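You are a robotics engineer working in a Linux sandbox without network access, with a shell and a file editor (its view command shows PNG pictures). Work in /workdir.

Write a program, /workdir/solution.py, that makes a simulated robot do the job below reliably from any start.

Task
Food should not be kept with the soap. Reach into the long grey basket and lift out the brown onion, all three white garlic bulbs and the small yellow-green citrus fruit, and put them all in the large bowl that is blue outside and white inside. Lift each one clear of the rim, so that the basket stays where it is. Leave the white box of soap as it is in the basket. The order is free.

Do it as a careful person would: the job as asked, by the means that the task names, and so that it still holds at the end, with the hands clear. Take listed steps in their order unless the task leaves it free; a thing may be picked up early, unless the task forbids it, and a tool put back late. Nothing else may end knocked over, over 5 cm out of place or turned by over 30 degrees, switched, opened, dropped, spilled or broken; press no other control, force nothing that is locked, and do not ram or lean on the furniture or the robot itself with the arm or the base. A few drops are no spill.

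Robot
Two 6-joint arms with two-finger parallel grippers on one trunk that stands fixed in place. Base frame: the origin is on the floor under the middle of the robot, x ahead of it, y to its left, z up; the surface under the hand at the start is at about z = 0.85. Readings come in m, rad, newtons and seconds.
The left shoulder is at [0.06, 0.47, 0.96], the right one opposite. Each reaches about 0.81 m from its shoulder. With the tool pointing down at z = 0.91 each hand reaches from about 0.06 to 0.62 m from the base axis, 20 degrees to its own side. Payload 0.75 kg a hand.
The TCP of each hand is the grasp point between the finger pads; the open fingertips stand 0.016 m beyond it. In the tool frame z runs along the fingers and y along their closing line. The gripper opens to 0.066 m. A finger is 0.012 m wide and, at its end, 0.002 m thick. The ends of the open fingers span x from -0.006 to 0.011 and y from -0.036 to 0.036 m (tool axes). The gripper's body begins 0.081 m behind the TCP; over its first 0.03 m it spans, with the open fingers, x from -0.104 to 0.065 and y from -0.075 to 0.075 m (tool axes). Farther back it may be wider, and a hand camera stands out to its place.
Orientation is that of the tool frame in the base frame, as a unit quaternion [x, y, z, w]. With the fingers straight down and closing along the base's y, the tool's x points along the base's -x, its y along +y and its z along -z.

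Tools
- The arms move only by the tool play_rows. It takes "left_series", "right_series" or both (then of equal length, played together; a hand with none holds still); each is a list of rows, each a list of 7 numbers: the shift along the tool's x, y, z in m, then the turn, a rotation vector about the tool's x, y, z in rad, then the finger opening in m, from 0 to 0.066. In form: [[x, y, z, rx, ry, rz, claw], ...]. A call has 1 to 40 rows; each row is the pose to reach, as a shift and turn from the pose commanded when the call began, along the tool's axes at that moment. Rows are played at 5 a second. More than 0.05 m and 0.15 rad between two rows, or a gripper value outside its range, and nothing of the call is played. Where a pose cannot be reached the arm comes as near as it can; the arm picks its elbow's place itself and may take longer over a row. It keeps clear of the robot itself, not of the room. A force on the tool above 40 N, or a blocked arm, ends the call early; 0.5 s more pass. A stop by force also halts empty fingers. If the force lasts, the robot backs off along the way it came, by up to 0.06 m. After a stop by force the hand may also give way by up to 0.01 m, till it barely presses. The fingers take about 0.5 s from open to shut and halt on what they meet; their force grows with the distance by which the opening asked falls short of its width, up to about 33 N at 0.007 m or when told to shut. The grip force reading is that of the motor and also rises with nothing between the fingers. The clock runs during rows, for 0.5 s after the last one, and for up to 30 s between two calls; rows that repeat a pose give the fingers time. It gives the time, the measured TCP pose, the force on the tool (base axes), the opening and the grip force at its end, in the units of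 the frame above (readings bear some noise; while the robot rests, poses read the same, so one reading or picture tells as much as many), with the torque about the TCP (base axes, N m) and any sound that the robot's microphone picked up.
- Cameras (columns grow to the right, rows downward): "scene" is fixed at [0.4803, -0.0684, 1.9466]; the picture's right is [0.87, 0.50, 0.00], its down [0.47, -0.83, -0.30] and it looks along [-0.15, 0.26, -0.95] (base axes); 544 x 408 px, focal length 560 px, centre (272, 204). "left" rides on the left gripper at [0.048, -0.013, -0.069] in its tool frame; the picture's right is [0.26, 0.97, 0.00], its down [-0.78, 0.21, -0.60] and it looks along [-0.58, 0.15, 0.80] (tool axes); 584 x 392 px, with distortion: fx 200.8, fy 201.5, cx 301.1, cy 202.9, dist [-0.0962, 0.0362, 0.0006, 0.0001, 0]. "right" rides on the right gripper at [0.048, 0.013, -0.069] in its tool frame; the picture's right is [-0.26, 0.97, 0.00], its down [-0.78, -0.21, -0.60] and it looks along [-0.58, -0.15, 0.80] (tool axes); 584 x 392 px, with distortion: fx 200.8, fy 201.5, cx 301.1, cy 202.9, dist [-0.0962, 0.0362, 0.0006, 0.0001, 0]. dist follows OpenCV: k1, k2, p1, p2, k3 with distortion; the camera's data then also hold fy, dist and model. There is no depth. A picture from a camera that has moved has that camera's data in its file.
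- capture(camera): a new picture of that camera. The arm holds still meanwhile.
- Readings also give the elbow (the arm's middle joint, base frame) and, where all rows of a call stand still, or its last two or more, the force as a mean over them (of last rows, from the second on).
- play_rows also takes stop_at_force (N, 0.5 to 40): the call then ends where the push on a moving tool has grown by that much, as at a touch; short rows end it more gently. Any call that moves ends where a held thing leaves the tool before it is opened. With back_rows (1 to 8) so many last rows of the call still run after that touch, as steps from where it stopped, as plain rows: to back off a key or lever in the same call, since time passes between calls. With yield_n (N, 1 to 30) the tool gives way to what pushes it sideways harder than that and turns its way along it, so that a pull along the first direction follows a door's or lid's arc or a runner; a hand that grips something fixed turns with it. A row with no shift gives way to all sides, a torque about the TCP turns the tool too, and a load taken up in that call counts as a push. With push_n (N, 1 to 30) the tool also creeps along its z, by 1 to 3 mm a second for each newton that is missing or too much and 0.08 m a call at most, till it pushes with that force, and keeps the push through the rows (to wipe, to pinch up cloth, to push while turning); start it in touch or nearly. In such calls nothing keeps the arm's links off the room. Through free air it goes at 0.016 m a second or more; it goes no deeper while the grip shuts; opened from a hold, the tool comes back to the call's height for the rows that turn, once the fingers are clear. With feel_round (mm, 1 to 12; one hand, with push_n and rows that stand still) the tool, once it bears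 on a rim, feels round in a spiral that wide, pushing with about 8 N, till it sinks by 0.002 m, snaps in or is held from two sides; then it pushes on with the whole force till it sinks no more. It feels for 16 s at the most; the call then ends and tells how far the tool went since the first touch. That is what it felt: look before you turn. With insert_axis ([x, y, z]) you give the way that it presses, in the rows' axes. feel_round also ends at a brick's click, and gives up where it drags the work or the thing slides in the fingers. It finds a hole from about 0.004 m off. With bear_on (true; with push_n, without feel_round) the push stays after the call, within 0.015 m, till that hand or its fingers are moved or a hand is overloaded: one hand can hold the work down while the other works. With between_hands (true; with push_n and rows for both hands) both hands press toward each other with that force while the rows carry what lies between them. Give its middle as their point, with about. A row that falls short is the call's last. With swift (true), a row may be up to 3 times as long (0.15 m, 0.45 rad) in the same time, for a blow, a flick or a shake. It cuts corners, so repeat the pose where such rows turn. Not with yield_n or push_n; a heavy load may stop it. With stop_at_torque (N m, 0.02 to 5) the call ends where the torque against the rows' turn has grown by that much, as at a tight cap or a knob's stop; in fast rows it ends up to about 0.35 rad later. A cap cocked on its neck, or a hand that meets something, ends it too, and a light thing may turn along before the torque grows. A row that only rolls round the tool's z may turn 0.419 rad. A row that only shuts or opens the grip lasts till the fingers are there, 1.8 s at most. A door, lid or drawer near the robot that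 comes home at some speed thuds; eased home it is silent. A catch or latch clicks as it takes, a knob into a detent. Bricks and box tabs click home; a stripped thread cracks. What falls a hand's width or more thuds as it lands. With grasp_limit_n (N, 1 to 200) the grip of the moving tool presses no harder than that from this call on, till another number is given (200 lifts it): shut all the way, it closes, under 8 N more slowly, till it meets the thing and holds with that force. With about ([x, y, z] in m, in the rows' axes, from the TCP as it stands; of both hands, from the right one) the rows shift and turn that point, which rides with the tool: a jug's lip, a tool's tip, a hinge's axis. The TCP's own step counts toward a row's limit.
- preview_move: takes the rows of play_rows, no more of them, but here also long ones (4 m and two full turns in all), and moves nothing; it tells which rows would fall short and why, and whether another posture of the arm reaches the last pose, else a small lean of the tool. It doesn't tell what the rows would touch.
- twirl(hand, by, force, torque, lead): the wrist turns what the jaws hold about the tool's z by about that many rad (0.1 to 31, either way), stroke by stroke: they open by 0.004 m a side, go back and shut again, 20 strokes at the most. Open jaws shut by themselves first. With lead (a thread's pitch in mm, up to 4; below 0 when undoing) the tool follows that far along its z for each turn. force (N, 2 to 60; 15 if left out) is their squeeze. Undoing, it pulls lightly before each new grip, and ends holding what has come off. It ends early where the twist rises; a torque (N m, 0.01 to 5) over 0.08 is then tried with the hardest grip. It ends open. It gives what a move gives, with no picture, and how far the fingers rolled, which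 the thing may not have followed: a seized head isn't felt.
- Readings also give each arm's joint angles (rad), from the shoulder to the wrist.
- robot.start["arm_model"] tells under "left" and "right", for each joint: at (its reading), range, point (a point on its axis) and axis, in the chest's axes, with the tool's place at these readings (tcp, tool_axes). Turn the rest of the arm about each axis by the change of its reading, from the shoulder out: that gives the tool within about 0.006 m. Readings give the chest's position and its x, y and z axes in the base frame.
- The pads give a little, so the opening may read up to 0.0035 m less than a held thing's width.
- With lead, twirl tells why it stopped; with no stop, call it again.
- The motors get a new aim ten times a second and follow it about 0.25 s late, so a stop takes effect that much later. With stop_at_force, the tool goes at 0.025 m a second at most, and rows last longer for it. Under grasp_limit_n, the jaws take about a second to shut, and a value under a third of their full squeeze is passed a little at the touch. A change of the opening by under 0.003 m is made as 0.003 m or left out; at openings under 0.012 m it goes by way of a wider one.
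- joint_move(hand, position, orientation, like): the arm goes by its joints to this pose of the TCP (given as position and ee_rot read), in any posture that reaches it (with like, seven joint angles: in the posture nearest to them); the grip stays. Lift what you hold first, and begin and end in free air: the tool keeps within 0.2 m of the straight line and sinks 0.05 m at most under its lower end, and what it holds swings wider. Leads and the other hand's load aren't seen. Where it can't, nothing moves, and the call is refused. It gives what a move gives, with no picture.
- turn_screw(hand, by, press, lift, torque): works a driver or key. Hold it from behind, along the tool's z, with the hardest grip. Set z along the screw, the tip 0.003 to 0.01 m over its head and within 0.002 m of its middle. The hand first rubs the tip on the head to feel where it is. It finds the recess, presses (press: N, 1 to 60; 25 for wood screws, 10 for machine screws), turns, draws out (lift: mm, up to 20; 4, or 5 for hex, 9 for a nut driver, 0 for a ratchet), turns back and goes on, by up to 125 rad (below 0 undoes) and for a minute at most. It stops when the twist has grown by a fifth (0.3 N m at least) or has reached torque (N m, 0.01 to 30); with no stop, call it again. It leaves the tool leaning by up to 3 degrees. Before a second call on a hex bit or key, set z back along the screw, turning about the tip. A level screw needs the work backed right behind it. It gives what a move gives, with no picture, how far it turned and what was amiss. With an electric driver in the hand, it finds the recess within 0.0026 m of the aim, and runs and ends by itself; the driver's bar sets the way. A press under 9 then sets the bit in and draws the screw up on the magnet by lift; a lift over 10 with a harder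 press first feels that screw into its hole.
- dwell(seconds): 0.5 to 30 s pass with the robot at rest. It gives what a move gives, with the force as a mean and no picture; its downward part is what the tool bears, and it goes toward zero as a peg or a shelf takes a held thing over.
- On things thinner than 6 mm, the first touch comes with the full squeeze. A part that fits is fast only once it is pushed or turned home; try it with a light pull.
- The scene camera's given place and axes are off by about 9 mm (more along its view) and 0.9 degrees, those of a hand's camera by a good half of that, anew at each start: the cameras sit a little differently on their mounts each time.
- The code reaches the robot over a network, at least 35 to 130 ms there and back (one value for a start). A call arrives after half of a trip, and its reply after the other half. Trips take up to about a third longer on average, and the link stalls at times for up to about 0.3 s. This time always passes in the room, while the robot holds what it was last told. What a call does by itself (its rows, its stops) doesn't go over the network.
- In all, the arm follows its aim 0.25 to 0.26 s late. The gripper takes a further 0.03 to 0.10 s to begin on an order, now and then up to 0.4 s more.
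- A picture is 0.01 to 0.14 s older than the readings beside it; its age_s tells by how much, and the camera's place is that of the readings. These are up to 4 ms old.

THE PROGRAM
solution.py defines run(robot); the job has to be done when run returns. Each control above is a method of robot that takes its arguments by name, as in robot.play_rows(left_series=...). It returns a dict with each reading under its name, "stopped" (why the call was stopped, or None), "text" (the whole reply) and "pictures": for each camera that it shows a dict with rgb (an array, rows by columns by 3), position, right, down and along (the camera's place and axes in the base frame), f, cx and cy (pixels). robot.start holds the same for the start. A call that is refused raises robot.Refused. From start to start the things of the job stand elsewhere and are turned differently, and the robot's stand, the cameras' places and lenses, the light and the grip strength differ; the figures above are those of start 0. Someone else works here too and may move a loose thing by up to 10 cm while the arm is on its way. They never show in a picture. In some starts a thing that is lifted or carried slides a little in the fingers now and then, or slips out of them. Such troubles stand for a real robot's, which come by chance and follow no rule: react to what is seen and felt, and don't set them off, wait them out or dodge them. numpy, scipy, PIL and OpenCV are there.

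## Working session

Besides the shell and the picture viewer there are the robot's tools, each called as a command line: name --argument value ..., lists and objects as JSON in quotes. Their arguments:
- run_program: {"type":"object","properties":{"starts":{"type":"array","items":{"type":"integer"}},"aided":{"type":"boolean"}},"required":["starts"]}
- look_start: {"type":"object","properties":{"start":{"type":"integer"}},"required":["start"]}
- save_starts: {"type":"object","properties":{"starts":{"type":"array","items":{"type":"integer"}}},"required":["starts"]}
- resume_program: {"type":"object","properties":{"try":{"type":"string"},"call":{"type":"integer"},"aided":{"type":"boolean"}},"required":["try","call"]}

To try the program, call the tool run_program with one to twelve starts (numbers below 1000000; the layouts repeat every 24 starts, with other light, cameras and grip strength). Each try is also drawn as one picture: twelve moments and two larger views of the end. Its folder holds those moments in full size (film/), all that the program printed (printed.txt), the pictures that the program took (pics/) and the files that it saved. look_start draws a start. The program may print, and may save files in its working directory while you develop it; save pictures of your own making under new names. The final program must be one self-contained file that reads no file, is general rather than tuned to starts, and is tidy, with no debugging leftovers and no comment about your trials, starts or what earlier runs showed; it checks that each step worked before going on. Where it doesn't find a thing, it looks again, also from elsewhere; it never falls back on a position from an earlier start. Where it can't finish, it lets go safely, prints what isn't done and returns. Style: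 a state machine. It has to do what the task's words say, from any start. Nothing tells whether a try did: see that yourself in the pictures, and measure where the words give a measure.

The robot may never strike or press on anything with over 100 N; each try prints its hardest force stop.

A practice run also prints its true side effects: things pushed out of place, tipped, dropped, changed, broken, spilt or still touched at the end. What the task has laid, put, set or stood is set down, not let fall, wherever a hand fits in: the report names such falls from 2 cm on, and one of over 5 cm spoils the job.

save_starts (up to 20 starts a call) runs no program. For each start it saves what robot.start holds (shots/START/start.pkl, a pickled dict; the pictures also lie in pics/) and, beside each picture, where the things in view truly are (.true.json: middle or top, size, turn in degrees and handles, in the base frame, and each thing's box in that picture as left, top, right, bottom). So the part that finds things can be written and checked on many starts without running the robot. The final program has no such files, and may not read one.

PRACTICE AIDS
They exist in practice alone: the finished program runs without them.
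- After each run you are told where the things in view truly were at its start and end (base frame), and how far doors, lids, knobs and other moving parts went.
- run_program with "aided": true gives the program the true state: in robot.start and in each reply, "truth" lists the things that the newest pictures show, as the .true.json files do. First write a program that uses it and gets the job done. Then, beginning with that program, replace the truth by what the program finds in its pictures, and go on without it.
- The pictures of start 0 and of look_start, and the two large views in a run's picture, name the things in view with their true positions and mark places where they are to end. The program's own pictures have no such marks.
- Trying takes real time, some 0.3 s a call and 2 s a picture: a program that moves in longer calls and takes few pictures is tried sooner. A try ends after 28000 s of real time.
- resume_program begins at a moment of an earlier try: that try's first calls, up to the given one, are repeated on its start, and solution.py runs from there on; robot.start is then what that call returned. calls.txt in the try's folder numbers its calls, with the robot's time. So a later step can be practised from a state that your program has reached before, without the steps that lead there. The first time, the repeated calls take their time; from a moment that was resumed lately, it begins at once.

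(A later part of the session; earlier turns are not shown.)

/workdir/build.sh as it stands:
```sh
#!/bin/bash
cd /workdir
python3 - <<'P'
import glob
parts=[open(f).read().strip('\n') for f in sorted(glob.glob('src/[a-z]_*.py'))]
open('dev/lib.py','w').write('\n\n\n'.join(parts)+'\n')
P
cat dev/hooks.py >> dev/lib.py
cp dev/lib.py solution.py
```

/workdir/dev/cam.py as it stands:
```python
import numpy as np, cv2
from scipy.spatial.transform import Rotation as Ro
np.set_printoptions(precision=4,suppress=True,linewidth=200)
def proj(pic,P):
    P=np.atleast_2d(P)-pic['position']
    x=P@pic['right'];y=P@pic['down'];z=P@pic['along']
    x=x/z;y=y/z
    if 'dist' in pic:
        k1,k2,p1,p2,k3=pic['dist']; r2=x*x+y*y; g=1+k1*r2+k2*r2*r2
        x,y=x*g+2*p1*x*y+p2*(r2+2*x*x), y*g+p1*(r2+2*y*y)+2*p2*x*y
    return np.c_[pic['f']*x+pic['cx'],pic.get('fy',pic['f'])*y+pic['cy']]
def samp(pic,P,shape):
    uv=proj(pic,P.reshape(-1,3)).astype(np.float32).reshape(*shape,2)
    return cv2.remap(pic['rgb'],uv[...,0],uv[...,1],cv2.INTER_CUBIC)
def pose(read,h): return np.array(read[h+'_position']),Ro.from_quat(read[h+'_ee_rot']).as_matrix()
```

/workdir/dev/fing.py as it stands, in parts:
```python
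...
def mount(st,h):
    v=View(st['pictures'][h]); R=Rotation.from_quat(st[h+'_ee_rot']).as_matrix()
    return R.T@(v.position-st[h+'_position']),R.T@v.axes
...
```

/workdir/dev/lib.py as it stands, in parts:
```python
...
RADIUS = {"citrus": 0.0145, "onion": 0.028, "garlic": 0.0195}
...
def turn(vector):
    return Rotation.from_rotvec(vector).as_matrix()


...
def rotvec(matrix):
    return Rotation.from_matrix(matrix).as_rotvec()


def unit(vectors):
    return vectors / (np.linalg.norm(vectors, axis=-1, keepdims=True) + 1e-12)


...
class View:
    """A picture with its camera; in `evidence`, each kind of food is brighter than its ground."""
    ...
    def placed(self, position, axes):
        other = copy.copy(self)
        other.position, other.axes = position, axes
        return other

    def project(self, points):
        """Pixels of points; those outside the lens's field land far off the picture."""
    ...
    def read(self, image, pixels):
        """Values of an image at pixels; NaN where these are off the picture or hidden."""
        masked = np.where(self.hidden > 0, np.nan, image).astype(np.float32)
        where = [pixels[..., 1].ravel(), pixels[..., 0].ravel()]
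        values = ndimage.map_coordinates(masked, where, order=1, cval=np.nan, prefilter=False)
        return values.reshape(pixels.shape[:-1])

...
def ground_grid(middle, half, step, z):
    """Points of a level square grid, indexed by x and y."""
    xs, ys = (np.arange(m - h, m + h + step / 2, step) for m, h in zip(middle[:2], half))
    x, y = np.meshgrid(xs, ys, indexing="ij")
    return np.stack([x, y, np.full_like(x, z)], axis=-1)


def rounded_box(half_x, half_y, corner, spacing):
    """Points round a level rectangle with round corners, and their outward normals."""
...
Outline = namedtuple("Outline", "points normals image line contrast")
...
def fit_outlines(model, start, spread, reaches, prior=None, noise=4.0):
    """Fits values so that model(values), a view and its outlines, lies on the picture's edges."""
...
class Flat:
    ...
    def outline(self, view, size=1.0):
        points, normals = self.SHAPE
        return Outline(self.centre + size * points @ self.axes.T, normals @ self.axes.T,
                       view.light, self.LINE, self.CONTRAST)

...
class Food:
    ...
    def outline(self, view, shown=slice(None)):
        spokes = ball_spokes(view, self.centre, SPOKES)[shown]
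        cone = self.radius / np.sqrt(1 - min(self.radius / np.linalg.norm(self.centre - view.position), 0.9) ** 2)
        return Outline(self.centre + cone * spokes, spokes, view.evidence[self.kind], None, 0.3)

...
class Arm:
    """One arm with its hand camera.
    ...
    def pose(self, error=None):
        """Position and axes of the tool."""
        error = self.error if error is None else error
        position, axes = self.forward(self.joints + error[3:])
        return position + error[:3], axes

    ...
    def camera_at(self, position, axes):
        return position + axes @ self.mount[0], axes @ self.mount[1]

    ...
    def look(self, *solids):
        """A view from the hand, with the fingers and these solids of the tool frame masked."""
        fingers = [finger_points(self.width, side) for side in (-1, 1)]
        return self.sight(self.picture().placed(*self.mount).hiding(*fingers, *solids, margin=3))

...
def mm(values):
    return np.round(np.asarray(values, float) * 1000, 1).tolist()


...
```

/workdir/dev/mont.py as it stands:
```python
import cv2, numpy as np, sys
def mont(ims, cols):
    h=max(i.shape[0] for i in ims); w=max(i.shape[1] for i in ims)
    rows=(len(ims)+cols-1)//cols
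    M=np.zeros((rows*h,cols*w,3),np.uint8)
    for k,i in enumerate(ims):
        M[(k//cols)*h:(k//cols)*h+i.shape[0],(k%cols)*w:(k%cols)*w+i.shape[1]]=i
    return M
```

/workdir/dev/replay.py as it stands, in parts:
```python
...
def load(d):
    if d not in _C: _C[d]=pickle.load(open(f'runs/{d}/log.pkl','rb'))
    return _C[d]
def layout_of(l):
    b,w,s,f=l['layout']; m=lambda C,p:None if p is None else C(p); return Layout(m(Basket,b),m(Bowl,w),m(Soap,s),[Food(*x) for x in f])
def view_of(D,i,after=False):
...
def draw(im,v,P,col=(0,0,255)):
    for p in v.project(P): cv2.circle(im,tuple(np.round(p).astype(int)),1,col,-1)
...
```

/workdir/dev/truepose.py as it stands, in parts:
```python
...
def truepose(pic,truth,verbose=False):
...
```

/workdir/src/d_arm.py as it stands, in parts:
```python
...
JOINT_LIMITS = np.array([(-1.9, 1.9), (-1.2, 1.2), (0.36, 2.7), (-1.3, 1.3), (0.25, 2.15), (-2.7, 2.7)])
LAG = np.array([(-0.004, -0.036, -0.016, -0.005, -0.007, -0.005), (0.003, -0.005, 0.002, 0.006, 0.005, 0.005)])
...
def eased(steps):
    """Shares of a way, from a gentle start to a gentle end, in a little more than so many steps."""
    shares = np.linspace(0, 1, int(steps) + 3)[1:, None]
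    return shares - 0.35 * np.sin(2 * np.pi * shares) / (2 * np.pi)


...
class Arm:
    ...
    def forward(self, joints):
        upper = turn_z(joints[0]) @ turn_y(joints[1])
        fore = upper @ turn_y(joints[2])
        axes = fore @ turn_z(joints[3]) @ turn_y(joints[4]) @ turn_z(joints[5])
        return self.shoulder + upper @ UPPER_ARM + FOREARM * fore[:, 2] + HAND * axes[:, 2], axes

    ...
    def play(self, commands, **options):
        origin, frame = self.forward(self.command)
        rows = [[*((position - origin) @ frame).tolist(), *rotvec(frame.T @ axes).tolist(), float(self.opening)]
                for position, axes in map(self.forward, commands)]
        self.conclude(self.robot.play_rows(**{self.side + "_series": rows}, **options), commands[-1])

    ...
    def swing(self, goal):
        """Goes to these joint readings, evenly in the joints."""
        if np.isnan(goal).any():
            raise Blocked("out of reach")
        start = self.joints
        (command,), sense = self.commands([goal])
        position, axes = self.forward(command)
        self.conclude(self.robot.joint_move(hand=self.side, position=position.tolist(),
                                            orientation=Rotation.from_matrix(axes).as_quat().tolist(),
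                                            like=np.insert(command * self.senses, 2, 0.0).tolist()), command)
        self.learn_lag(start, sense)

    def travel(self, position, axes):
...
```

View /workdir/view/a.png

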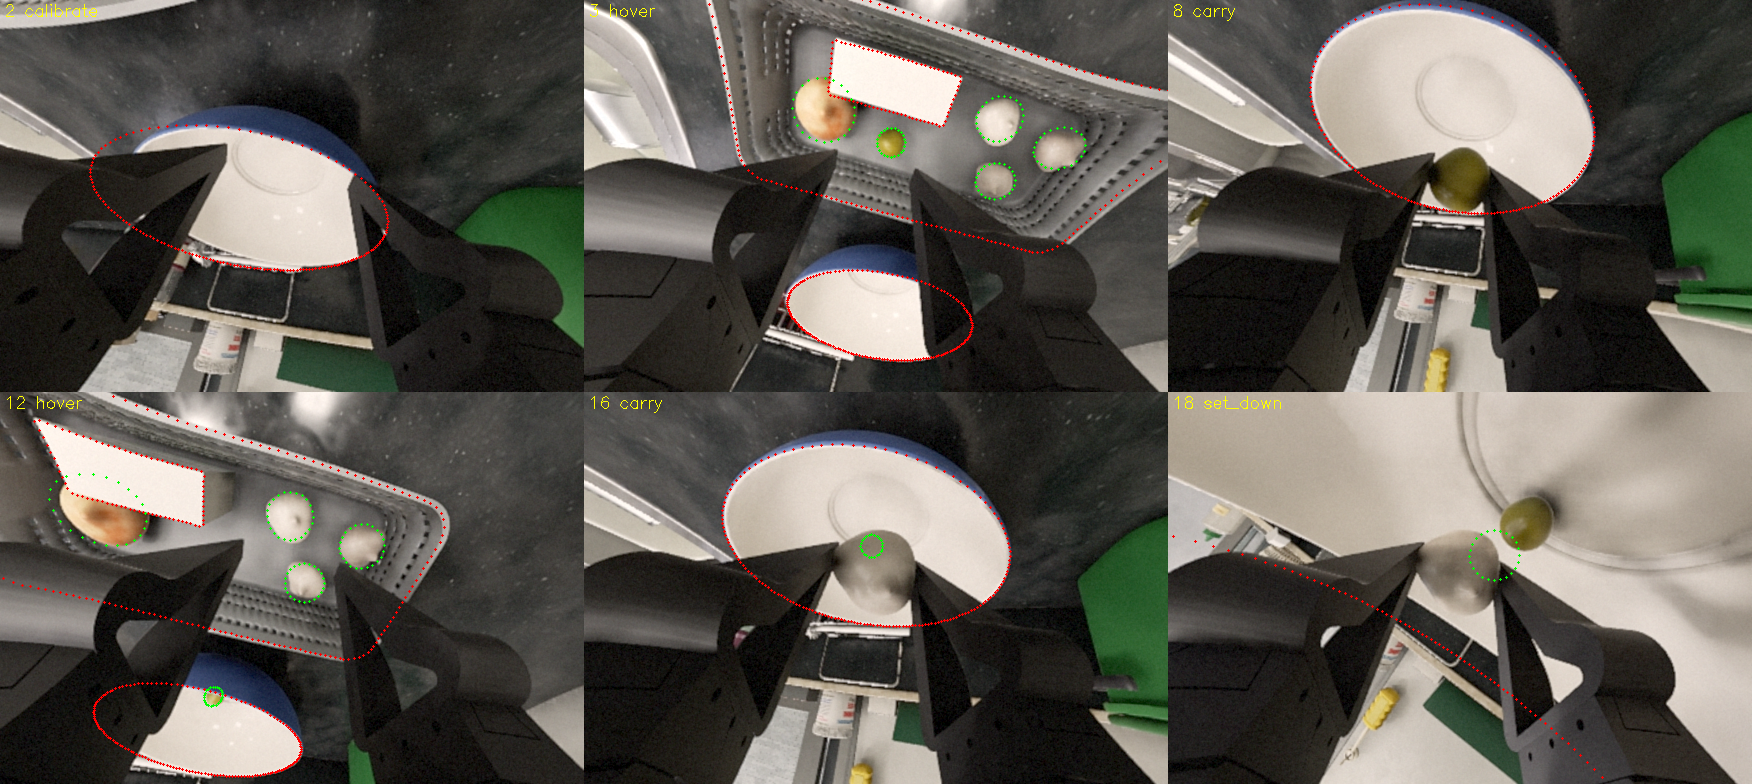

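```bash
cd /workdir; cat > dev/t_true.py <<'E'
from replay import *
from truepose import truepose
def true_tcp(D,i):
    """true tool pose relative to the vessel, from the truth's boxes"""
    l=D['looks'][i]; a,v=view_of(D,i,True)
    pic={k:(np.array(x) if isinstance(x,(list,tuple)) else x) for k,x in l['pic'].items()}
    d,rms,n=truepose(pic,l['truth'])
    V=View(l['pic']); pos=V.position+d[:3]; ax=turn(d[3:])@V.axes
    R=ax@a.mount[1].T; return pos-R@a.mount[0],R,rms,n,a
if __name__=='__main__':
  for d in sys.argv[1:]:
    D=load(d)
    for i,l in enumerate(D['looks']):
        if l['camera']!='scene' and l['state'] in('hover','carry','calibrate'):
            p,R,rms,n,a=true_tcp(D,i); T={o['name']:o for o in D['start']['truth'] if 'centre' in o}
            L=layout_of(l); ves=L.basket if l['state']=='hover' else L.bowl
            b=T.get('grey basket' if l['state']=='hover' else 'serving bowl'); 
            if b is None: b={'centre':[o for o in D['start']['truth'] if o['name']=='serving bowl'][0]['top']}
            off=np.r_[ves.centre[:2]-b['centre'][:2],0]
            q,Q=a.pose(); r,Rr=a.pose(np.zeros(9))
            print(i,l['state'],'n%d rms%.1f'%(n,rms),'believed-true',mm(q-p-off),np.degrees(rotvec(Q@R.T)).round(1),'read-true',mm(r-p),np.degrees(rotvec(Rr@R.T)).round(1),'err',mm(a.error))
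E
python3 dev/t_true.py 012_start11
```

```text
1 calibrate n0 rms0.0 believed-true [18.0, 5.6, 9.2] [ 0.1 -0.3 -0. ] read-true [0.7, 5.2, 9.2] [ 0.1 -0.3 -0. ] err [0.0, 0.0, 0.0, 0.0, 0.0, 0.0, 0.0, 0.0, 0.0]
2 calibrate n0 rms0.0 believed-true [18.7, 21.9, -8.3] [2.7 1.4 0.1] read-true [1.2, 5.0, 10.4] [ 0.  -0.4 -0. ] err [0.7, 5.8, -0.1, 7.7, 17.9, 17.1, 23.6, 15.3, 6.9]
3 hover n0 rms0.0 believed-true [2.8, 10.3, 7.2] [1.7 2.6 3.8] read-true [1.1, 6.3, 7.4] [ 0.2 -0.  -0.1] err [-19.9, -11.2, 6.5, 25.3, 1.5, 17.8, -7.5, 27.7, -48.3]
8 carry n0 rms0.0 believed-true [-0.8, 11.3, 5.8] [-0.6  3.1  3.9] read-true [-0.0, 6.1, 8.7] [ 0.2 -0.2  0.1] err [-19.4, -10.9, 6.4, 26.2, 0.4, 16.5, -13.8, 26.2, -51.6]
12 hover n0 rms0.0 believed-true [1.3, 11.7, 8.3] [0.8 2.8 5.7] read-true [2.1, 5.6, 8.4] [ 0.2 -0.1 -0.1] err [-20.5, -12.1, 5.5, 37.2, 2.1, 16.6, -21.7, 22.6, -64.1]
16 carry n0 rms0.0 believed-true [-5.5, 14.3, -14.7] [-0.5  5.1  5. ] read-true [-0.5, 5.8, 7.8] [ 0.3 -0.1  0. ] err [-24.8, -11.2, 2.8, 35.2, 18.2, 28.0, -24.6, 27.6, -64.9]
20 hover n0 rms0.0 believed-true [1.1, 12.3, 8.2] [0.3 2.7 5. ] read-true [1.7, 5.0, 8.7] [ 0.2 -0.1 -0.1] err [-18.6, -10.0, 5.8, 32.5, 2.4, 16.0, -24.0, 23.7, -57.1]
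24 carry n0 rms0.0 believed-true [-3.7, 15.3, -11.8] [-0.7  4.8  4.4] read-true [-0.4, 5.9, 7.9] [ 0.2 -0.2  0. ] err [-22.3, -8.1, 3.3, 32.4, 16.3, 25.3, -27.4, 27.0, -58.6]
28 hover n0 rms0.0 believed-true [-0.0, 7.7, 9.1] [0.6 3.1 5. ] read-true [-2.3, 0.3, 9.3] [-0.   0.2 -0.1] err [-15.0, -11.4, 5.4, 33.8, 6.1, 16.4, -28.5, 23.6, -58.7]
32 carry n0 rms0.0 believed-true [0.5, 13.3, -0.2] [-1.4  3.7  4.5] read-true [-0.0, 5.6, 6.8] [ 0.3 -0.1 -0. ] err [-19.3, -9.5, 5.0, 33.4, 5.3, 16.3, -30.1, 23.1, -59.3]
37 hover n0 rms0.0 believed-true [8.2, 16.5, 6.6] [0.4 3.6 5.2] read-true [3.5, 5.1, 9.4] [-0.  -0.3 -0. ] err [-18.9, -10.3, 6.2, 35.6, 4.0, 17.3, -30.1, 26.8, -62.3]
40 carry n0 rms0.0 believed-true [-0.1, 11.9, 1.3] [-1.5  3.9  4.6] read-true [-0.1, 5.6, 8.0] [ 0.2 -0.2  0. ] err [-19.6, -11.1, 5.8, 33.8, 4.8, 17.4, -31.5, 25.9, -62.5]
```

```bash
cd /workdir; cat > dev/t_ring.py <<'E'
from replay import *
D=load('012_start11'); print(D['looks'][16]['truth'][:3])
ims=[]
for d,i in(('012_start11',8),('012_start11',16),('012_start11',18),('012_start20',8),('012_start2',8),('012_start2',2)):
    D=load(d); l=D['looks'][i]; print(l['state']); a,v=view_of(D,i,True); L=layout_of(l)
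    g=ground_grid(L.bowl.centre,(.07,.07),.00035,.858); im=np.nan_to_num(v.read(v.light,v.project(g)),nan=5.0)
    im=np.clip((im-cv2.GaussianBlur(im,(0,0),15))*900+128,0,255).astype(np.uint8); im=np.dstack([im]*3)
    cv2.circle(im,(200,200),int(.044/.00035),(0,0,255),1); ims.append(im)
cv2.imwrite('view/a.png',mont(ims,3))
E
python3 dev/t_ring.py
```

```text
[{'name': 'onion', 'centre': [0.476, 0.001, 0.88], 'size': [0.058, 0.058, 0.055], 'yaw': -93.0, 'tilt': 17, 'foot_top_z': [0.843, 0.918]}, {'name': 'serving bowl', 'top': [0.713, 0.117, 0.858], 'size': [0.088, 0.088], 'yaw': -98.0}, {'name': 'garlic bulb', 'centre': [0.449, 0.229, 0.869], 'size': [0.042, 0.042, 0.038], 'yaw': 1.0, 'tilt': 35, 'foot_top_z': [0.837, 0.9]}]
carry
carry
set_down
set_down
set_down
calibrate
```

View /workdir/view/a.png

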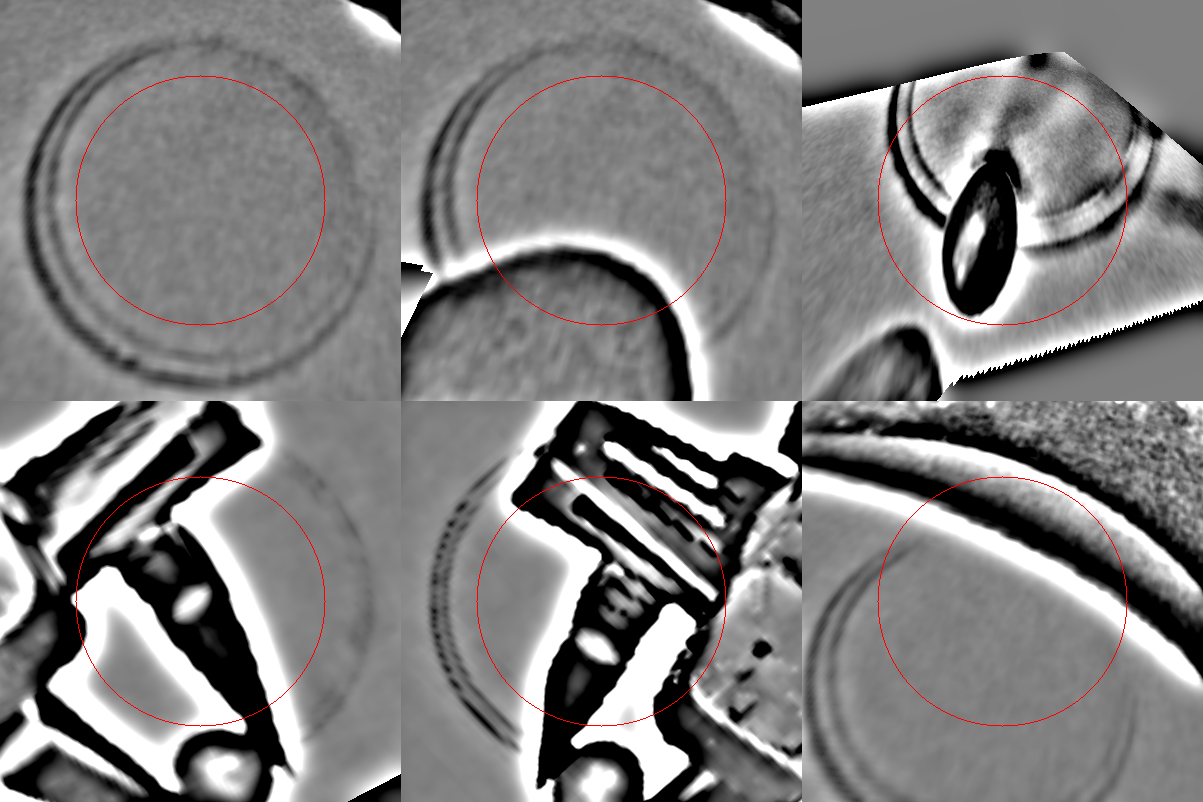

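```bash
cd /workdir; cat > dev/t_stale.py <<'E'
from replay import *
for d in sys.argv[1:]:
    D=load(d); out=[]
    for i,l in enumerate(D['looks'][:42]):
        if l['camera']=='scene': continue
        a=Arm(types.SimpleNamespace(start=D['start']),l['camera']); a.joints=l['arm']['joints']
        p,R=a.camera_at(*a.pose()); out.append('%d%s %s %.2f'%(i,l['state'][:2],(np.array(l['pic']['position']-p)*1e3).round().astype(int).tolist(),l['pic'].get('age_s',-1)))
    print(d,' '.join(out))
D=load('012_start11'); M=D['moves']; np.set_printoptions(precision=3,suppress=True,linewidth=200)
for k in range(36,46): m=M[k]; print(k,m['name'],m['state'],np.array(m['left_joint angles']),np.array(m['left_position']),'%.1f'%m['time_s'])
print(M[40]['text'])
E
python3 dev/t_stale.py 012_start11; sed -n 1,12p runs/012_start11/calls.txt | cut -c1-200
```

```text
012_start11 1ca [0, 1, -1] 0.10 2ca [0, 1, -2] 0.11 3ho [0, 0, 0] 0.13 4de [0, 1, -1] 0.12 5de [0, 0, -1] 0.10 6de [0, 0, 0] 0.13 7de [-1, 0, 0] 0.13 8ca [0, 0, -1] 0.13 10se [0, 1, 0] 0.10 12ho [0, 0, 0] 0.12 13de [0, 0, 0] 0.11 14de [0, 0, 0] 0.11 15de [0, 0, 0] 0.11 16ca [0, 0, 0] 0.13 18se [-1, 0, 1] 0.13 20ho [0, 0, 0] 0.10 21de [0, 0, 0] 0.13 22de [0, 0, 0] 0.12 23de [0, 1, 0] 0.12 24ca [0, 0, 0] 0.11 26se [-1, 0, 0] 0.12 28ho [-1, 1, 0] 0.11 29de [-1, 1, 0] 0.10 30de [-1, 1, 0] 0.11 31de [-1, 1, 0] 0.10 32ca [0, 0, 1] 0.10 34se [0, 0, 1] 0.11 37ho [0, 1, -1] 0.10 38de [0, 0, 0] 0.10 39de [0, 0, 0] 0.12 40ca [0, 0, 0] 0.11
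36 play_rows lift [0.668 0.49  0.    1.255 0.07  1.365 0.536] [0.441 0.152 0.946] 55.2
37 play_rows lift [0.668 0.466 0.    1.175 0.07  1.468 0.543] [0.439 0.153 0.981] 56.6
38 joint_move lift [0.668 0.394 0.    1.157 0.07  1.456 0.543] [0.442 0.151 1.023] 57.5
39 joint_move carry [ 0.51   0.843  0.     0.463 -0.012  1.3   -0.098] [0.633 0.153 1.022] 59.0
40 joint_move set_down [0.499 0.965 0.    0.456 0.211 0.511 0.122] [0.721 0.086 1.059] 61.6
41 joint_move set_down [0.501 1.058 0.    0.504 0.211 0.522 0.112] [0.721 0.084 0.962] 62.5
42 play_rows set_down [0.501 1.107 0.    0.496 0.211 0.534 0.117] [0.719 0.084 0.927] 64.1
43 play_rows set_down [0.503 1.112 0.    0.497 0.209 0.529 0.119] [0.719 0.084 0.922] 65.8
44 joint_move withdraw [0.503 1.096 0.    0.492 0.213 0.51  0.11 ] [0.722 0.083 0.942] 66.9
45 joint_move withdraw [0.503 1.084 0.    0.478 0.218 0.496 0.101] [0.725 0.082 0.96 ] 68.0
time_s: 61.6
left_position: [0.7206, 0.0864, 1.0589]
left_ee_rot: [0.107, 0.812, -0.263, 0.51]
left_ft_force: [-28.8, 13.3, -4.5]
left_moment: [-0.21, -0.27, 0.05]
left_grip_width: 0.0374
left_grasp_force: 15.0
left_joint angles: [0.499, 0.965, 0.0, 0.456, 0.211, 0.511, 0.122]
left_elbow: [0.3061, 0.3359, 1.082]
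right_position: [0.2764, -0.4212, 1.1336]
right_ee_rot: [-0.114, 0.992, 0.007, 0.062]
right_ft_force: [0.7, 0.0, 0.3]
right_moment: [0.01, -0.01, 0.0]
right_grip_width: 0.0661
right_grasp_force: 0.1
right_joint angles: [0.223, -0.503, 0.0, 1.803, 0.0, 1.717, -0.007]
right_elbow: [-0.0302, -0.4901, 1.252]
chest position: [0.0, -0.0, 0.96]
chest axes: [[1.0, 0.0, 0.0], [0.0, 1.0, 0.0], [0.0, 0.0, 1.0]]
stops so far: 2, the hardest at 40 N
1 1.4 s joint_move
2 2.4 s joint_move
3 2.4 s capture
4 5.2 s play_rows
5 7.5 s joint_move
6 8.6 s joint_move
7 8.7 s capture
8 8.8 s capture
9 10.2 s joint_move
10 11.4 s joint_move
11 12.8 s play_rows
12 13.7 s joint_move
```

```bash
cd /workdir; cat > dev/t_free.py <<'E'
from replay import *
np.set_printoptions(precision=3,suppress=True,linewidth=200)
RP,RN=rounded_box(.058,.058,.058,.003)
def free(D,i,ring=True,start=np.zeros(6)):
    l=D['looks'][i]; a,v=view_of(D,i,True); L=layout_of(l); p0,R0=a.pose()
    held=1.3*RADIUS[l['target'][0]]*unit(np.array(list(np.ndindex(4,4,4)))-1.5)+[0,0,.004]
    v=a.look(held); dark=-cv2.GaussianBlur(v.light,(0,0),.7)
    def model(x):
        pv=v.placed(*a.camera_at(p0+x[:3],turn(x[3:])@R0)); o=[L.bowl.outline(pv)]
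        if ring: o.append(Outline(RP+[*L.bowl.centre[:2],.8648],RN,dark,.002,.02))
        return pv,o
    fits=[fit_outlines(model,s,[.03]*3+[.06,.06,.01],(20,12,8,5,4,3,3),prior=np.zeros(6),noise=1.5) for s in ([0,0,z,0,0,0] for z in(-.02,-.01,0,.01,.02))]
    f=max(fits,key=lambda f:f.support); pv,o=model(f.values)
    im=np.ascontiguousarray(np.asarray(l['pic']['rgb'])[...,::-1]); [draw(im,pv,x.points) for x in o]
    r,Rr=a.pose(np.zeros(9))
    return f,p0+f.values[:3]-r,np.degrees(rotvec(turn(f.values[3:])@R0@Rr.T)),a,im
if __name__=='__main__':
  ims=[]
  for d in sys.argv[1:]:
    D=load(d)
    for i,l in enumerate(D['looks']):
        if l['camera']!='scene' and l['state'] in('carry','set_down'):
            f,dp,dr,a,im=free(D,i); ims.append(im)
            print(i,l['state'][:3],'%.2f %.2f'%(f.support,f.seen),'vs believed',mm(f.values[:3]),'true-read',mm(dp),dr.round(1),a.joints)
  cv2.imwrite('view/a.png',mont(ims[:6],3))
E
python3 dev/t_free.py 012_start11 012_start20
```

```text
8 car 0.76 0.66 vs believed [-1.1, 3.1, -3.0] true-read [-19.1, 7.8, -5.9] [-2.7  2.8  3.8] [-0.496  0.845  0.457 -0.009  1.292  0.084]
10 set 0.55 0.26 vs believed [5.2, 0.9, -0.9] true-read [-10.2, 8.5, -6.5] [-3.2  4.8  3.1] [-0.503  1.168  0.468 -0.058  0.536 -0.182]
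16 car 0.63 0.50 vs believed [0.2, 0.4, -0.2] true-read [-22.1, 8.4, -22.7] [-1.1  5.3  4.9] [-0.51   0.843  0.463  0.012  1.3    0.098]
18 set 0.67 0.32 vs believed [10.3, -5.8, 22.0] true-read [-9.7, 6.7, -5.9] [-3.   4.6  3.7] [-0.501  1.107  0.496 -0.211  0.534 -0.117]
24 car 0.66 0.50 vs believed [0.1, 0.5, -0.4] true-read [-20.5, 9.5, -20.1] [-1.4  4.9  4.4] [-0.508  0.84   0.471  0.01   1.297  0.089]
26 set 0.51 0.25 vs believed [7.9, -7.1, 17.5] true-read [-10.0, 8.3, -8.3] [-3.9  4.   3.9] [-0.515  1.11   0.483  0.185  0.531  0.061]
32 car 0.69 0.52 vs believed [-0.6, 0.5, -0.6] true-read [-17.4, 7.8, -7.5] [-2.4  2.9  4.5] [-0.508  0.817  0.539  0.016  1.265  0.084]
34 set 0.40 0.27 vs believed [1.3, 4.1, -19.7] true-read [-12.5, 17.3, -30.5] [-7.4  6.2  4.2] [-0.525  1.157  0.401  0.276  0.668  0.054]
40 car 0.68 0.45 vs believed [-0.5, 0.5, -0.4] true-read [-17.9, 6.2, -7.0] [-2.3  3.5  4.6] [-0.51   0.827  0.496  0.016  1.281  0.098]
42 set 0.41 0.23 vs believed [9.9, 6.2, 5.2] true-read [-4.4, 16.8, -4.4] [-6.2 10.2  4.1] [-0.506  1.021  0.656 -0.089  0.503  0.14 ]
7 car 0.71 0.69 vs believed [0.8, -1.3, -0.6] true-read [10.0, -19.9, 0.7] [ 6.8  4.7 -2.8] [ 0.784  0.819  0.487 -0.127  1.433 -0.014]
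9 set 0.62 0.26 vs believed [18.9, 4.5, -2.6] true-read [37.3, -23.8, -0.1] [ 6.9  8.5 -4.3] [ 0.787  1.176  0.464 -0.194  0.613  0.035]
17 car 0.57 0.53 vs believed [1.1, -0.6, 1.0] true-read [10.4, -14.9, 2.0] [-0.2 -1.   0.1] [-0.71   0.766  0.576 -0.012  1.463  0.01 ]
19 set 0.46 0.22 vs believed [0.7, -11.2, -1.7] true-read [8.5, -24.2, 0.9] [ 3.1 -4.9  0.1] [-0.698  1.066  0.616 -0.246  0.693  0.106]
25 car 0.59 0.54 vs believed [2.2, -0.7, 1.4] true-read [11.1, -13.5, 1.8] [ 0.2 -0.4 -0.1] [-0.709  0.761  0.576 -0.014  1.459  0.005]
27 set 0.28 0.19 vs believed [-3.3, 2.4, -15.6] true-read [3.6, -10.3, -13.5] [ 2.2 -5.1 -0.5] [-0.717  1.107  0.466  0.068  0.904  0.59 ]
33 car 0.59 0.50 vs believed [4.4, -2.1, 3.4] true-read [12.9, -14.7, 3.4] [0.9 0.9 0.1] [-0.714  0.82   0.461 -0.012  1.564  0.005]
35 set 0.63 0.29 vs believed [-0.6, 1.3, -1.6] true-read [7.1, -10.9, -0.5] [-3.5  5.   0.1] [-0.705  1.044  0.557 -0.12   0.986 -0.272]
40 car 0.63 0.45 vs believed [1.1, -0.6, -0.1] true-read [10.1, -20.1, 0.5] [ 6.4  5.4 -2.9] [ 0.785  0.831  0.483 -0.141  1.449 -0.012]
42 set 0.24 0.20 vs believed [1.4, 17.6, -8.3] true-read [23.7, -13.3, -0.5] [ 8.4  6.3 -4.5] [ 0.777  1.082  0.628  0.288  0.494 -0.791]
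```

View /workdir/view/a.png

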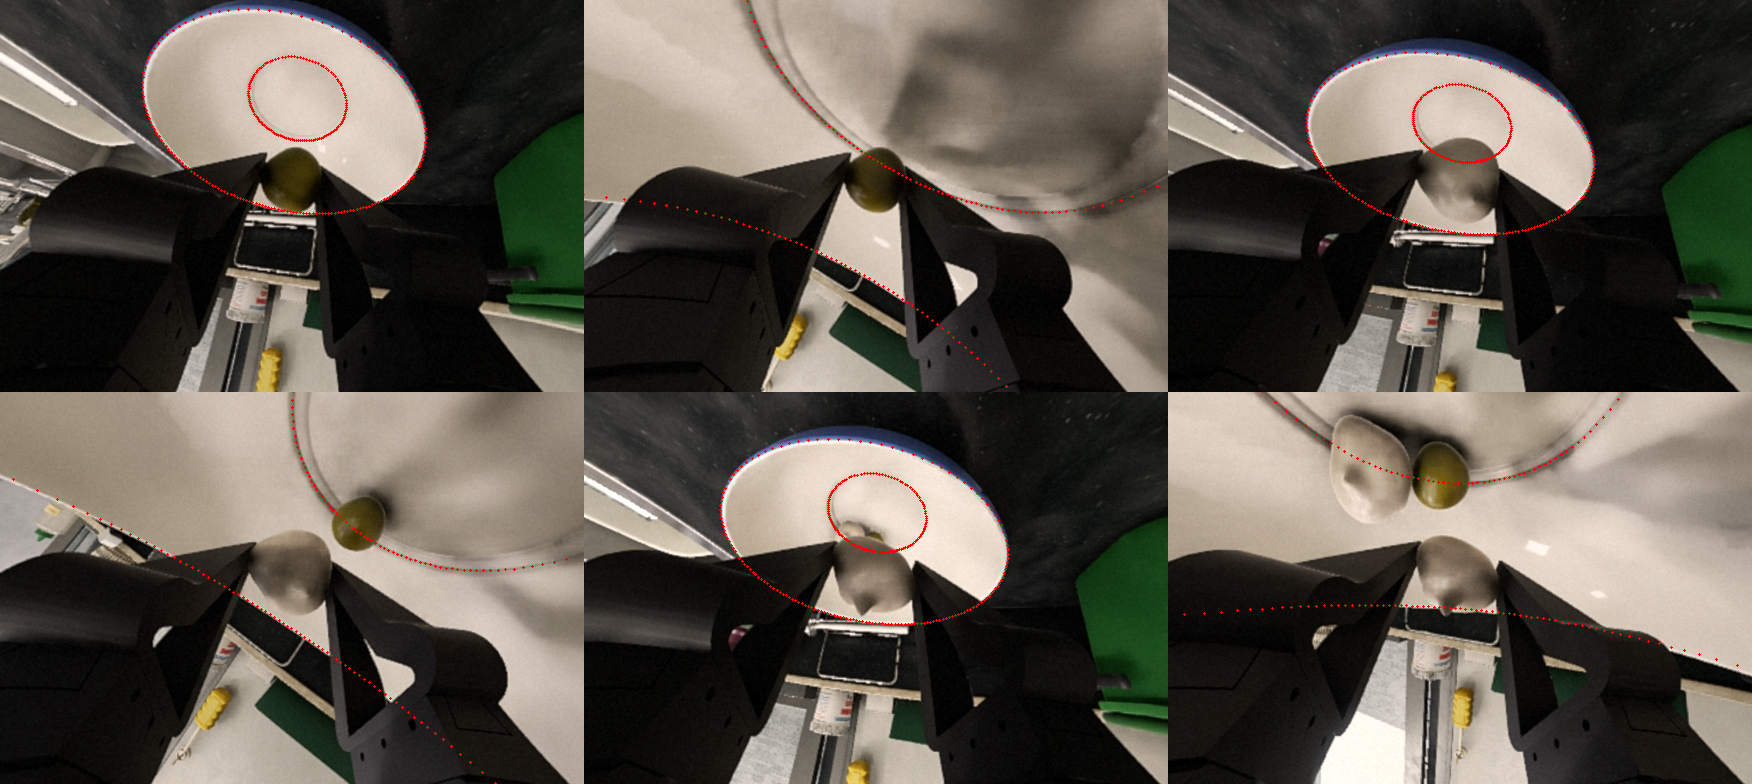

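```bash
cd /workdir; python3 - <<'P'
p='src/d_arm.py'; s=open(p).read()
s=s.replace('''like=np.insert(command * self.senses, 2, 0.0).tolist()), command)
''','''like=np.insert(command * self.senses, 2, 0.0).tolist()), command)
        self.note(self.robot.dwell(seconds=0.5))
''')
open(p,'w').write(s)
P
./build.sh; cat >> solution.py <<'E'

def run(robot):
    a=Arm(robot,'left'); out=[]; F=[0]
    note=Arm.note
    def n2(self,r): note(self,r); F[0]=np.linalg.norm(r['left_ft_force'])
    Arm.note=n2
    def tr(f,*p,**k):
        try: f(*p,**k); s=''
        except Blocked as e: s='!'
        return '%.0f%s'%(F[0],s)
    A=np.array([-.25,.5,1.1,0,.9,0])
    def relax(): a.play([a.joints+a.lag.mean(axis=0)]*2)
    def pre(): a.play([a.joints+a.lag.mean(axis=0),a.joints+a.lag[0]*[0,1,1,0,0,0]+a.lag.mean(axis=0)*[1,0,0,1,1,1]])
    for elbow in(.42,.5,.6):
        q=np.array([-.25,1.32-elbow*.5-.12,elbow,0,.53,0]); r=[]
        for name in('S1','pre','sh','big','rows','out'):
            a.lag=LAG.copy(); a.lag[0,1]=-.045
            x=[tr(a.swing,A),tr(a.swing,np.maximum(q-[0,.17,.04,0,.02,0],JOINT_LIMITS[:,0])),tr(a.swing,q-[0,.035,.01,0,0,0]),tr(a.follow,a.joints+eased(3)*(q-a.joints)),tr(relax)]
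            if name=='S1': x+=[tr(a.swing,q-[0,.17,.04,0,.02,0])]
            if name=='pre': x+=[tr(pre),tr(a.swing,q-[0,.17,.04,0,.02,0])]
            if name=='sh': x+=[tr(a.swing,q-[0,.19,0,0,0,0])]
            if name=='big': x+=[tr(a.swing,q-[0,.35,-.2,0,0,0])]
            if name=='rows': x+=[tr(a.follow,a.joints+eased(10)*(q-[0,.17,.04,0,.02,0]-a.joints))]
            if name=='out': x+=[tr(a.swing,A-[0,.2,0,0,0,0])]
            r.append(name+':'+','.join(x))
        out.append('%.2f z%.2f '%(elbow,a.forward(q)[0][2])+' '.join(r))
    Arm.note=note
    print('\n'.join(out))
E
```

```text
(no output)
```

run_program --starts '[11,20]' --aided true

```text
start 11: the program crashed; ended at 3 s after 3 calls; force stops 0; side effects: none; picture: runs/013_start11/film.png
truly, at the start (base frame, m): onion middle [0.476, 0.003, 0.88], turned -93.0 degrees; serving bowl top [0.713, 0.117, 0.858], turned -97.0 degrees; garlic bulb middle [0.449, 0.23, 0.869], turned 1.0 degrees; garlic bulb middle [0.441, 0.159, 0.87], turned -92.0 degrees; garlic bulb middle [0.5, 0.188, 0.871], turned -40.0 degrees; calamansi middle [0.492, 0.07, 0.867], turned -90.0 degrees; grey basket middle [0.47, 0.1, 0.885], turned -90.0 degrees; laundry soap box middle [0.435, 0.06, 0.884], turned -90.0 degrees
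truly, at the end (base frame, m): onion middle [0.476, 0.003, 0.88], turned -93.0 degrees; serving bowl top [0.713, 0.117, 0.858], turned -97.0 degrees; garlic bulb middle [0.449, 0.23, 0.869], turned 1.0 degrees; garlic bulb middle [0.441, 0.159, 0.87], turned -92.0 degrees; garlic bulb middle [0.5, 0.188, 0.871], turned -40.0 degrees; calamansi middle [0.492, 0.07, 0.867], turned -90.0 degrees; grey basket middle [0.47, 0.1, 0.885], turned -90.0 degrees; food waste caddy lid middle [0.839, 0.49, 1.045], turned to -0.0 degrees (shut 0.0, open 108.0); serving bowl middle [0.713, 0.117, 0.9], turned -97.0 degrees; food waste caddy middle [0.84, 0.49, 0.944], turned -90.0 degrees; food waste caddy handle middle [0.934, 0.49, 1.003], turned to -94.0 degrees (shut -94.0, open 94.0); laundry soap box middle [0.435, 0.06, 0.884], turned -90.0 degrees; green tray middle [1.075, 0.23, 1.088], turned -90.0 degrees
truly, parts that move: food waste caddy lid turns from 0 (shut) to 108 (open) degrees: -0 at the start, -0 to -0 on the way, -0 at the end; food waste caddy handle turns from -94 (shut) to 94 (open) degrees: -94 at the start, -94 to -94 on the way, -94 at the end
Traceback (most recent call last):
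  File "solution.py", line 1205, in run
    x=[tr(a.swing,A),tr(a.swing,np.maximum(q-[0,.17,.04,0,.02,0],JOINT_LIMITS[:,0])),tr(a.swing,q-[0,.035,.01,0,0,0]),tr(a.follow,a.joints+eased(3)*(q-a.joints)),tr(relax)]
                     ~~^^^^^^^^^^^^^^^^^^^^^^^^^^^^^^^^^^^^^^^^^^^^^^^^^^^^^^^^^^^^^
  File "solution.py", line 1195, in tr
    try: f(*p,**k); s=''
         ~^^^^^^^^
  File "solution.py", line 690, in swing
    self.conclude(self.robot.joint_move(hand=self.side, position=position.tolist(),
                  ~~~~~~~~~~~~~~~~~~~~~^^^^^^^^^^^^^^^^^^^^^^^^^^^^^^^^^^^^^^^^^^^^
Refused: it found no way there; nothing moved

start 20: the program crashed; ended at 3 s after 3 calls; force stops 0; side effects: none; picture: runs/013_start20/film.png
truly, at the start (base frame, m): onion middle [0.336, -0.088, 0.88], turned -93.0 degrees; serving bowl top [0.583, 0.008, 0.858], turned -104.0 degrees; garlic bulb middle [0.309, 0.139, 0.869], turned 1.0 degrees; garlic bulb middle [0.301, 0.068, 0.87], turned -92.0 degrees; garlic bulb middle [0.36, 0.097, 0.871], turned -40.0 degrees; calamansi middle [0.352, -0.021, 0.867], turned -90.0 degrees; grey basket middle [0.33, 0.009, 0.885], turned -90.0 degrees; laundry soap box middle [0.295, -0.031, 0.884], turned -90.0 degrees; serving bowl middle [0.583, 0.008, 0.9], turned -104.0 degrees
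truly, at the end (base frame, m): onion middle [0.336, -0.088, 0.88], turned -93.0 degrees; serving bowl top [0.583, 0.008, 0.858], turned -104.0 degrees; garlic bulb middle [0.309, 0.139, 0.869], turned 1.0 degrees; garlic bulb middle [0.301, 0.068, 0.87], turned -92.0 degrees; garlic bulb middle [0.36, 0.097, 0.871], turned -40.0 degrees; calamansi middle [0.352, -0.021, 0.867], turned -90.0 degrees; grey basket middle [0.33, 0.009, 0.885], turned -90.0 degrees; food waste caddy lid middle [0.789, 0.54, 1.045], turned to -0.0 degrees (shut 0.0, open 108.0); laundry soap box middle [0.295, -0.031, 0.884], turned -90.0 degrees; food waste caddy middle [0.79, 0.54, 0.944], turned -90.0 degrees; food waste caddy handle middle [0.884, 0.54, 1.003], turned to -94.0 degrees (shut -94.0, open 94.0); serving bowl middle [0.583, 0.008, 0.9], turned -104.0 degrees; green tray middle [1.025, 0.28, 1.088], turned -90.0 degrees; wire caddy middle [0.891, 0.049, 0.941], turned -90.0 degrees; drip tray middle [0.89, 0.045, 0.855], turned -90.0 degrees; kitchen soap box middle [1.02, 0.1, 1.067], turned 0.0 degrees
truly, parts that move: food waste caddy lid turns from 0 (shut) to 108 (open) degrees: -0 at the start, -0 to -0 on the way, -0 at the end; food waste caddy handle turns from -94 (shut) to 94 (open) degrees: -94 at the start, -94 to -94 on the way, -94 at the end
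Traceback (most recent call last):
  File "solution.py", line 1205, in run
    x=[tr(a.swing,A),tr(a.swing,np.maximum(q-[0,.17,.04,0,.02,0],JOINT_LIMITS[:,0])),tr(a.swing,q-[0,.035,.01,0,0,0]),tr(a.follow,a.joints+eased(3)*(q-a.joints)),tr(relax)]
                     ~~^^^^^^^^^^^^^^^^^^^^^^^^^^^^^^^^^^^^^^^^^^^^^^^^^^^^^^^^^^^^^
  File "solution.py", line 1195, in tr
    try: f(*p,**k); s=''
         ~^^^^^^^^
  File "solution.py", line 690, in swing
    self.conclude(self.robot.joint_move(hand=self.side, position=position.tolist(),
                  ~~~~~~~~~~~~~~~~~~~~~^^^^^^^^^^^^^^^^^^^^^^^^^^^^^^^^^^^^^^^^^^^^
Refused: it found no way there; nothing moved
```

```bash
cd /workdir; sed -i 's/for elbow in(.42,.5,.6):/for elbow in(.46,.52,.6):/; s/except Blocked as e: s=.!./except (Blocked,robot.Refused) as e: s="!" if isinstance(e,Blocked) else "R"/' solution.py; tail -22 solution.py | grep -n "except\|for elbow"
```

```text
3:        except (Blocked,robot.Refused) as e: s="!" if isinstance(e,Blocked) else "R"
8:    for elbow in(.46,.52,.6):
```

run_program --starts '[11]' --aided true

```text
start 11: the program ran to its end; ended at 181 s after 157 calls; force stops 11, the hardest at 40 N; side effects: none; picture: runs/014_start11/film.png
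truly, at the start (base frame, m): onion middle [0.476, 0.003, 0.88], turned -93.0 degrees; serving bowl top [0.713, 0.117, 0.858], turned -97.0 degrees; garlic bulb middle [0.449, 0.23, 0.869], turned 1.0 degrees; garlic bulb middle [0.441, 0.159, 0.87], turned -92.0 degrees; garlic bulb middle [0.5, 0.188, 0.871], turned -40.0 degrees; calamansi middle [0.492, 0.07, 0.867], turned -90.0 degrees; grey basket middle [0.47, 0.1, 0.885], turned -90.0 degrees; laundry soap box middle [0.435, 0.06, 0.884], turned -90.0 degrees
truly, at the end (base frame, m): onion middle [0.476, 0.003, 0.88], turned -93.0 degrees; serving bowl top [0.713, 0.117, 0.858], turned -97.0 degrees; garlic bulb middle [0.449, 0.23, 0.869], turned 1.0 degrees; garlic bulb middle [0.441, 0.159, 0.87], turned -92.0 degrees; garlic bulb middle [0.5, 0.188, 0.871], turned -40.0 degrees; calamansi middle [0.492, 0.07, 0.867], turned -90.0 degrees; grey basket middle [0.47, 0.1, 0.885], turned -90.0 degrees; food waste caddy lid middle [0.839, 0.49, 1.045], turned to -0.0 degrees (shut 0.0, open 108.0); food waste caddy middle [0.84, 0.49, 0.944], turned -90.0 degrees; serving bowl middle [0.713, 0.117, 0.9], turned -97.0 degrees; food waste caddy handle middle [0.934, 0.49, 1.003], turned to -94.0 degrees (shut -94.0, open 94.0); laundry soap box middle [0.435, 0.06, 0.884], turned -90.0 degrees
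truly, parts that move: food waste caddy lid turns from 0 (shut) to 108 (open) degrees: -0 at the start, -0 to -0 on the way, -0 at the end; food waste caddy handle turns from -94 (shut) to 94 (open) degrees: -94 at the start, -94 to -94 on the way, -94 at the end
0.46 z1.05 S1:20,20R,32,23,26,22! pre:24,24R,30,11,18,35,34 sh:25,25R,31,6,21,17! big:23,23R,31,21,19,28! rows:24,24R,31,17,24,33 out:23,23R,30,25,15,33!
0.52 z1.04 S1:24,24R,33,4,18,8! pre:23,23R,34,5,7,17,7 sh:24,24R,23,22,22,27! big:19,19R,32,7,1,26! rows:19,19R,31,7,16,25 out:25,25R,32,5,2,26!
0.60 z1.03 S1:25,29,5,10,26,14! pre:24,29,7,10,24,5,38 sh:24,32,5,8,13,10! big:24,34,15,26,19,33! rows:24,28,5,30,2,39 out:24,29,10,6,8,23
```

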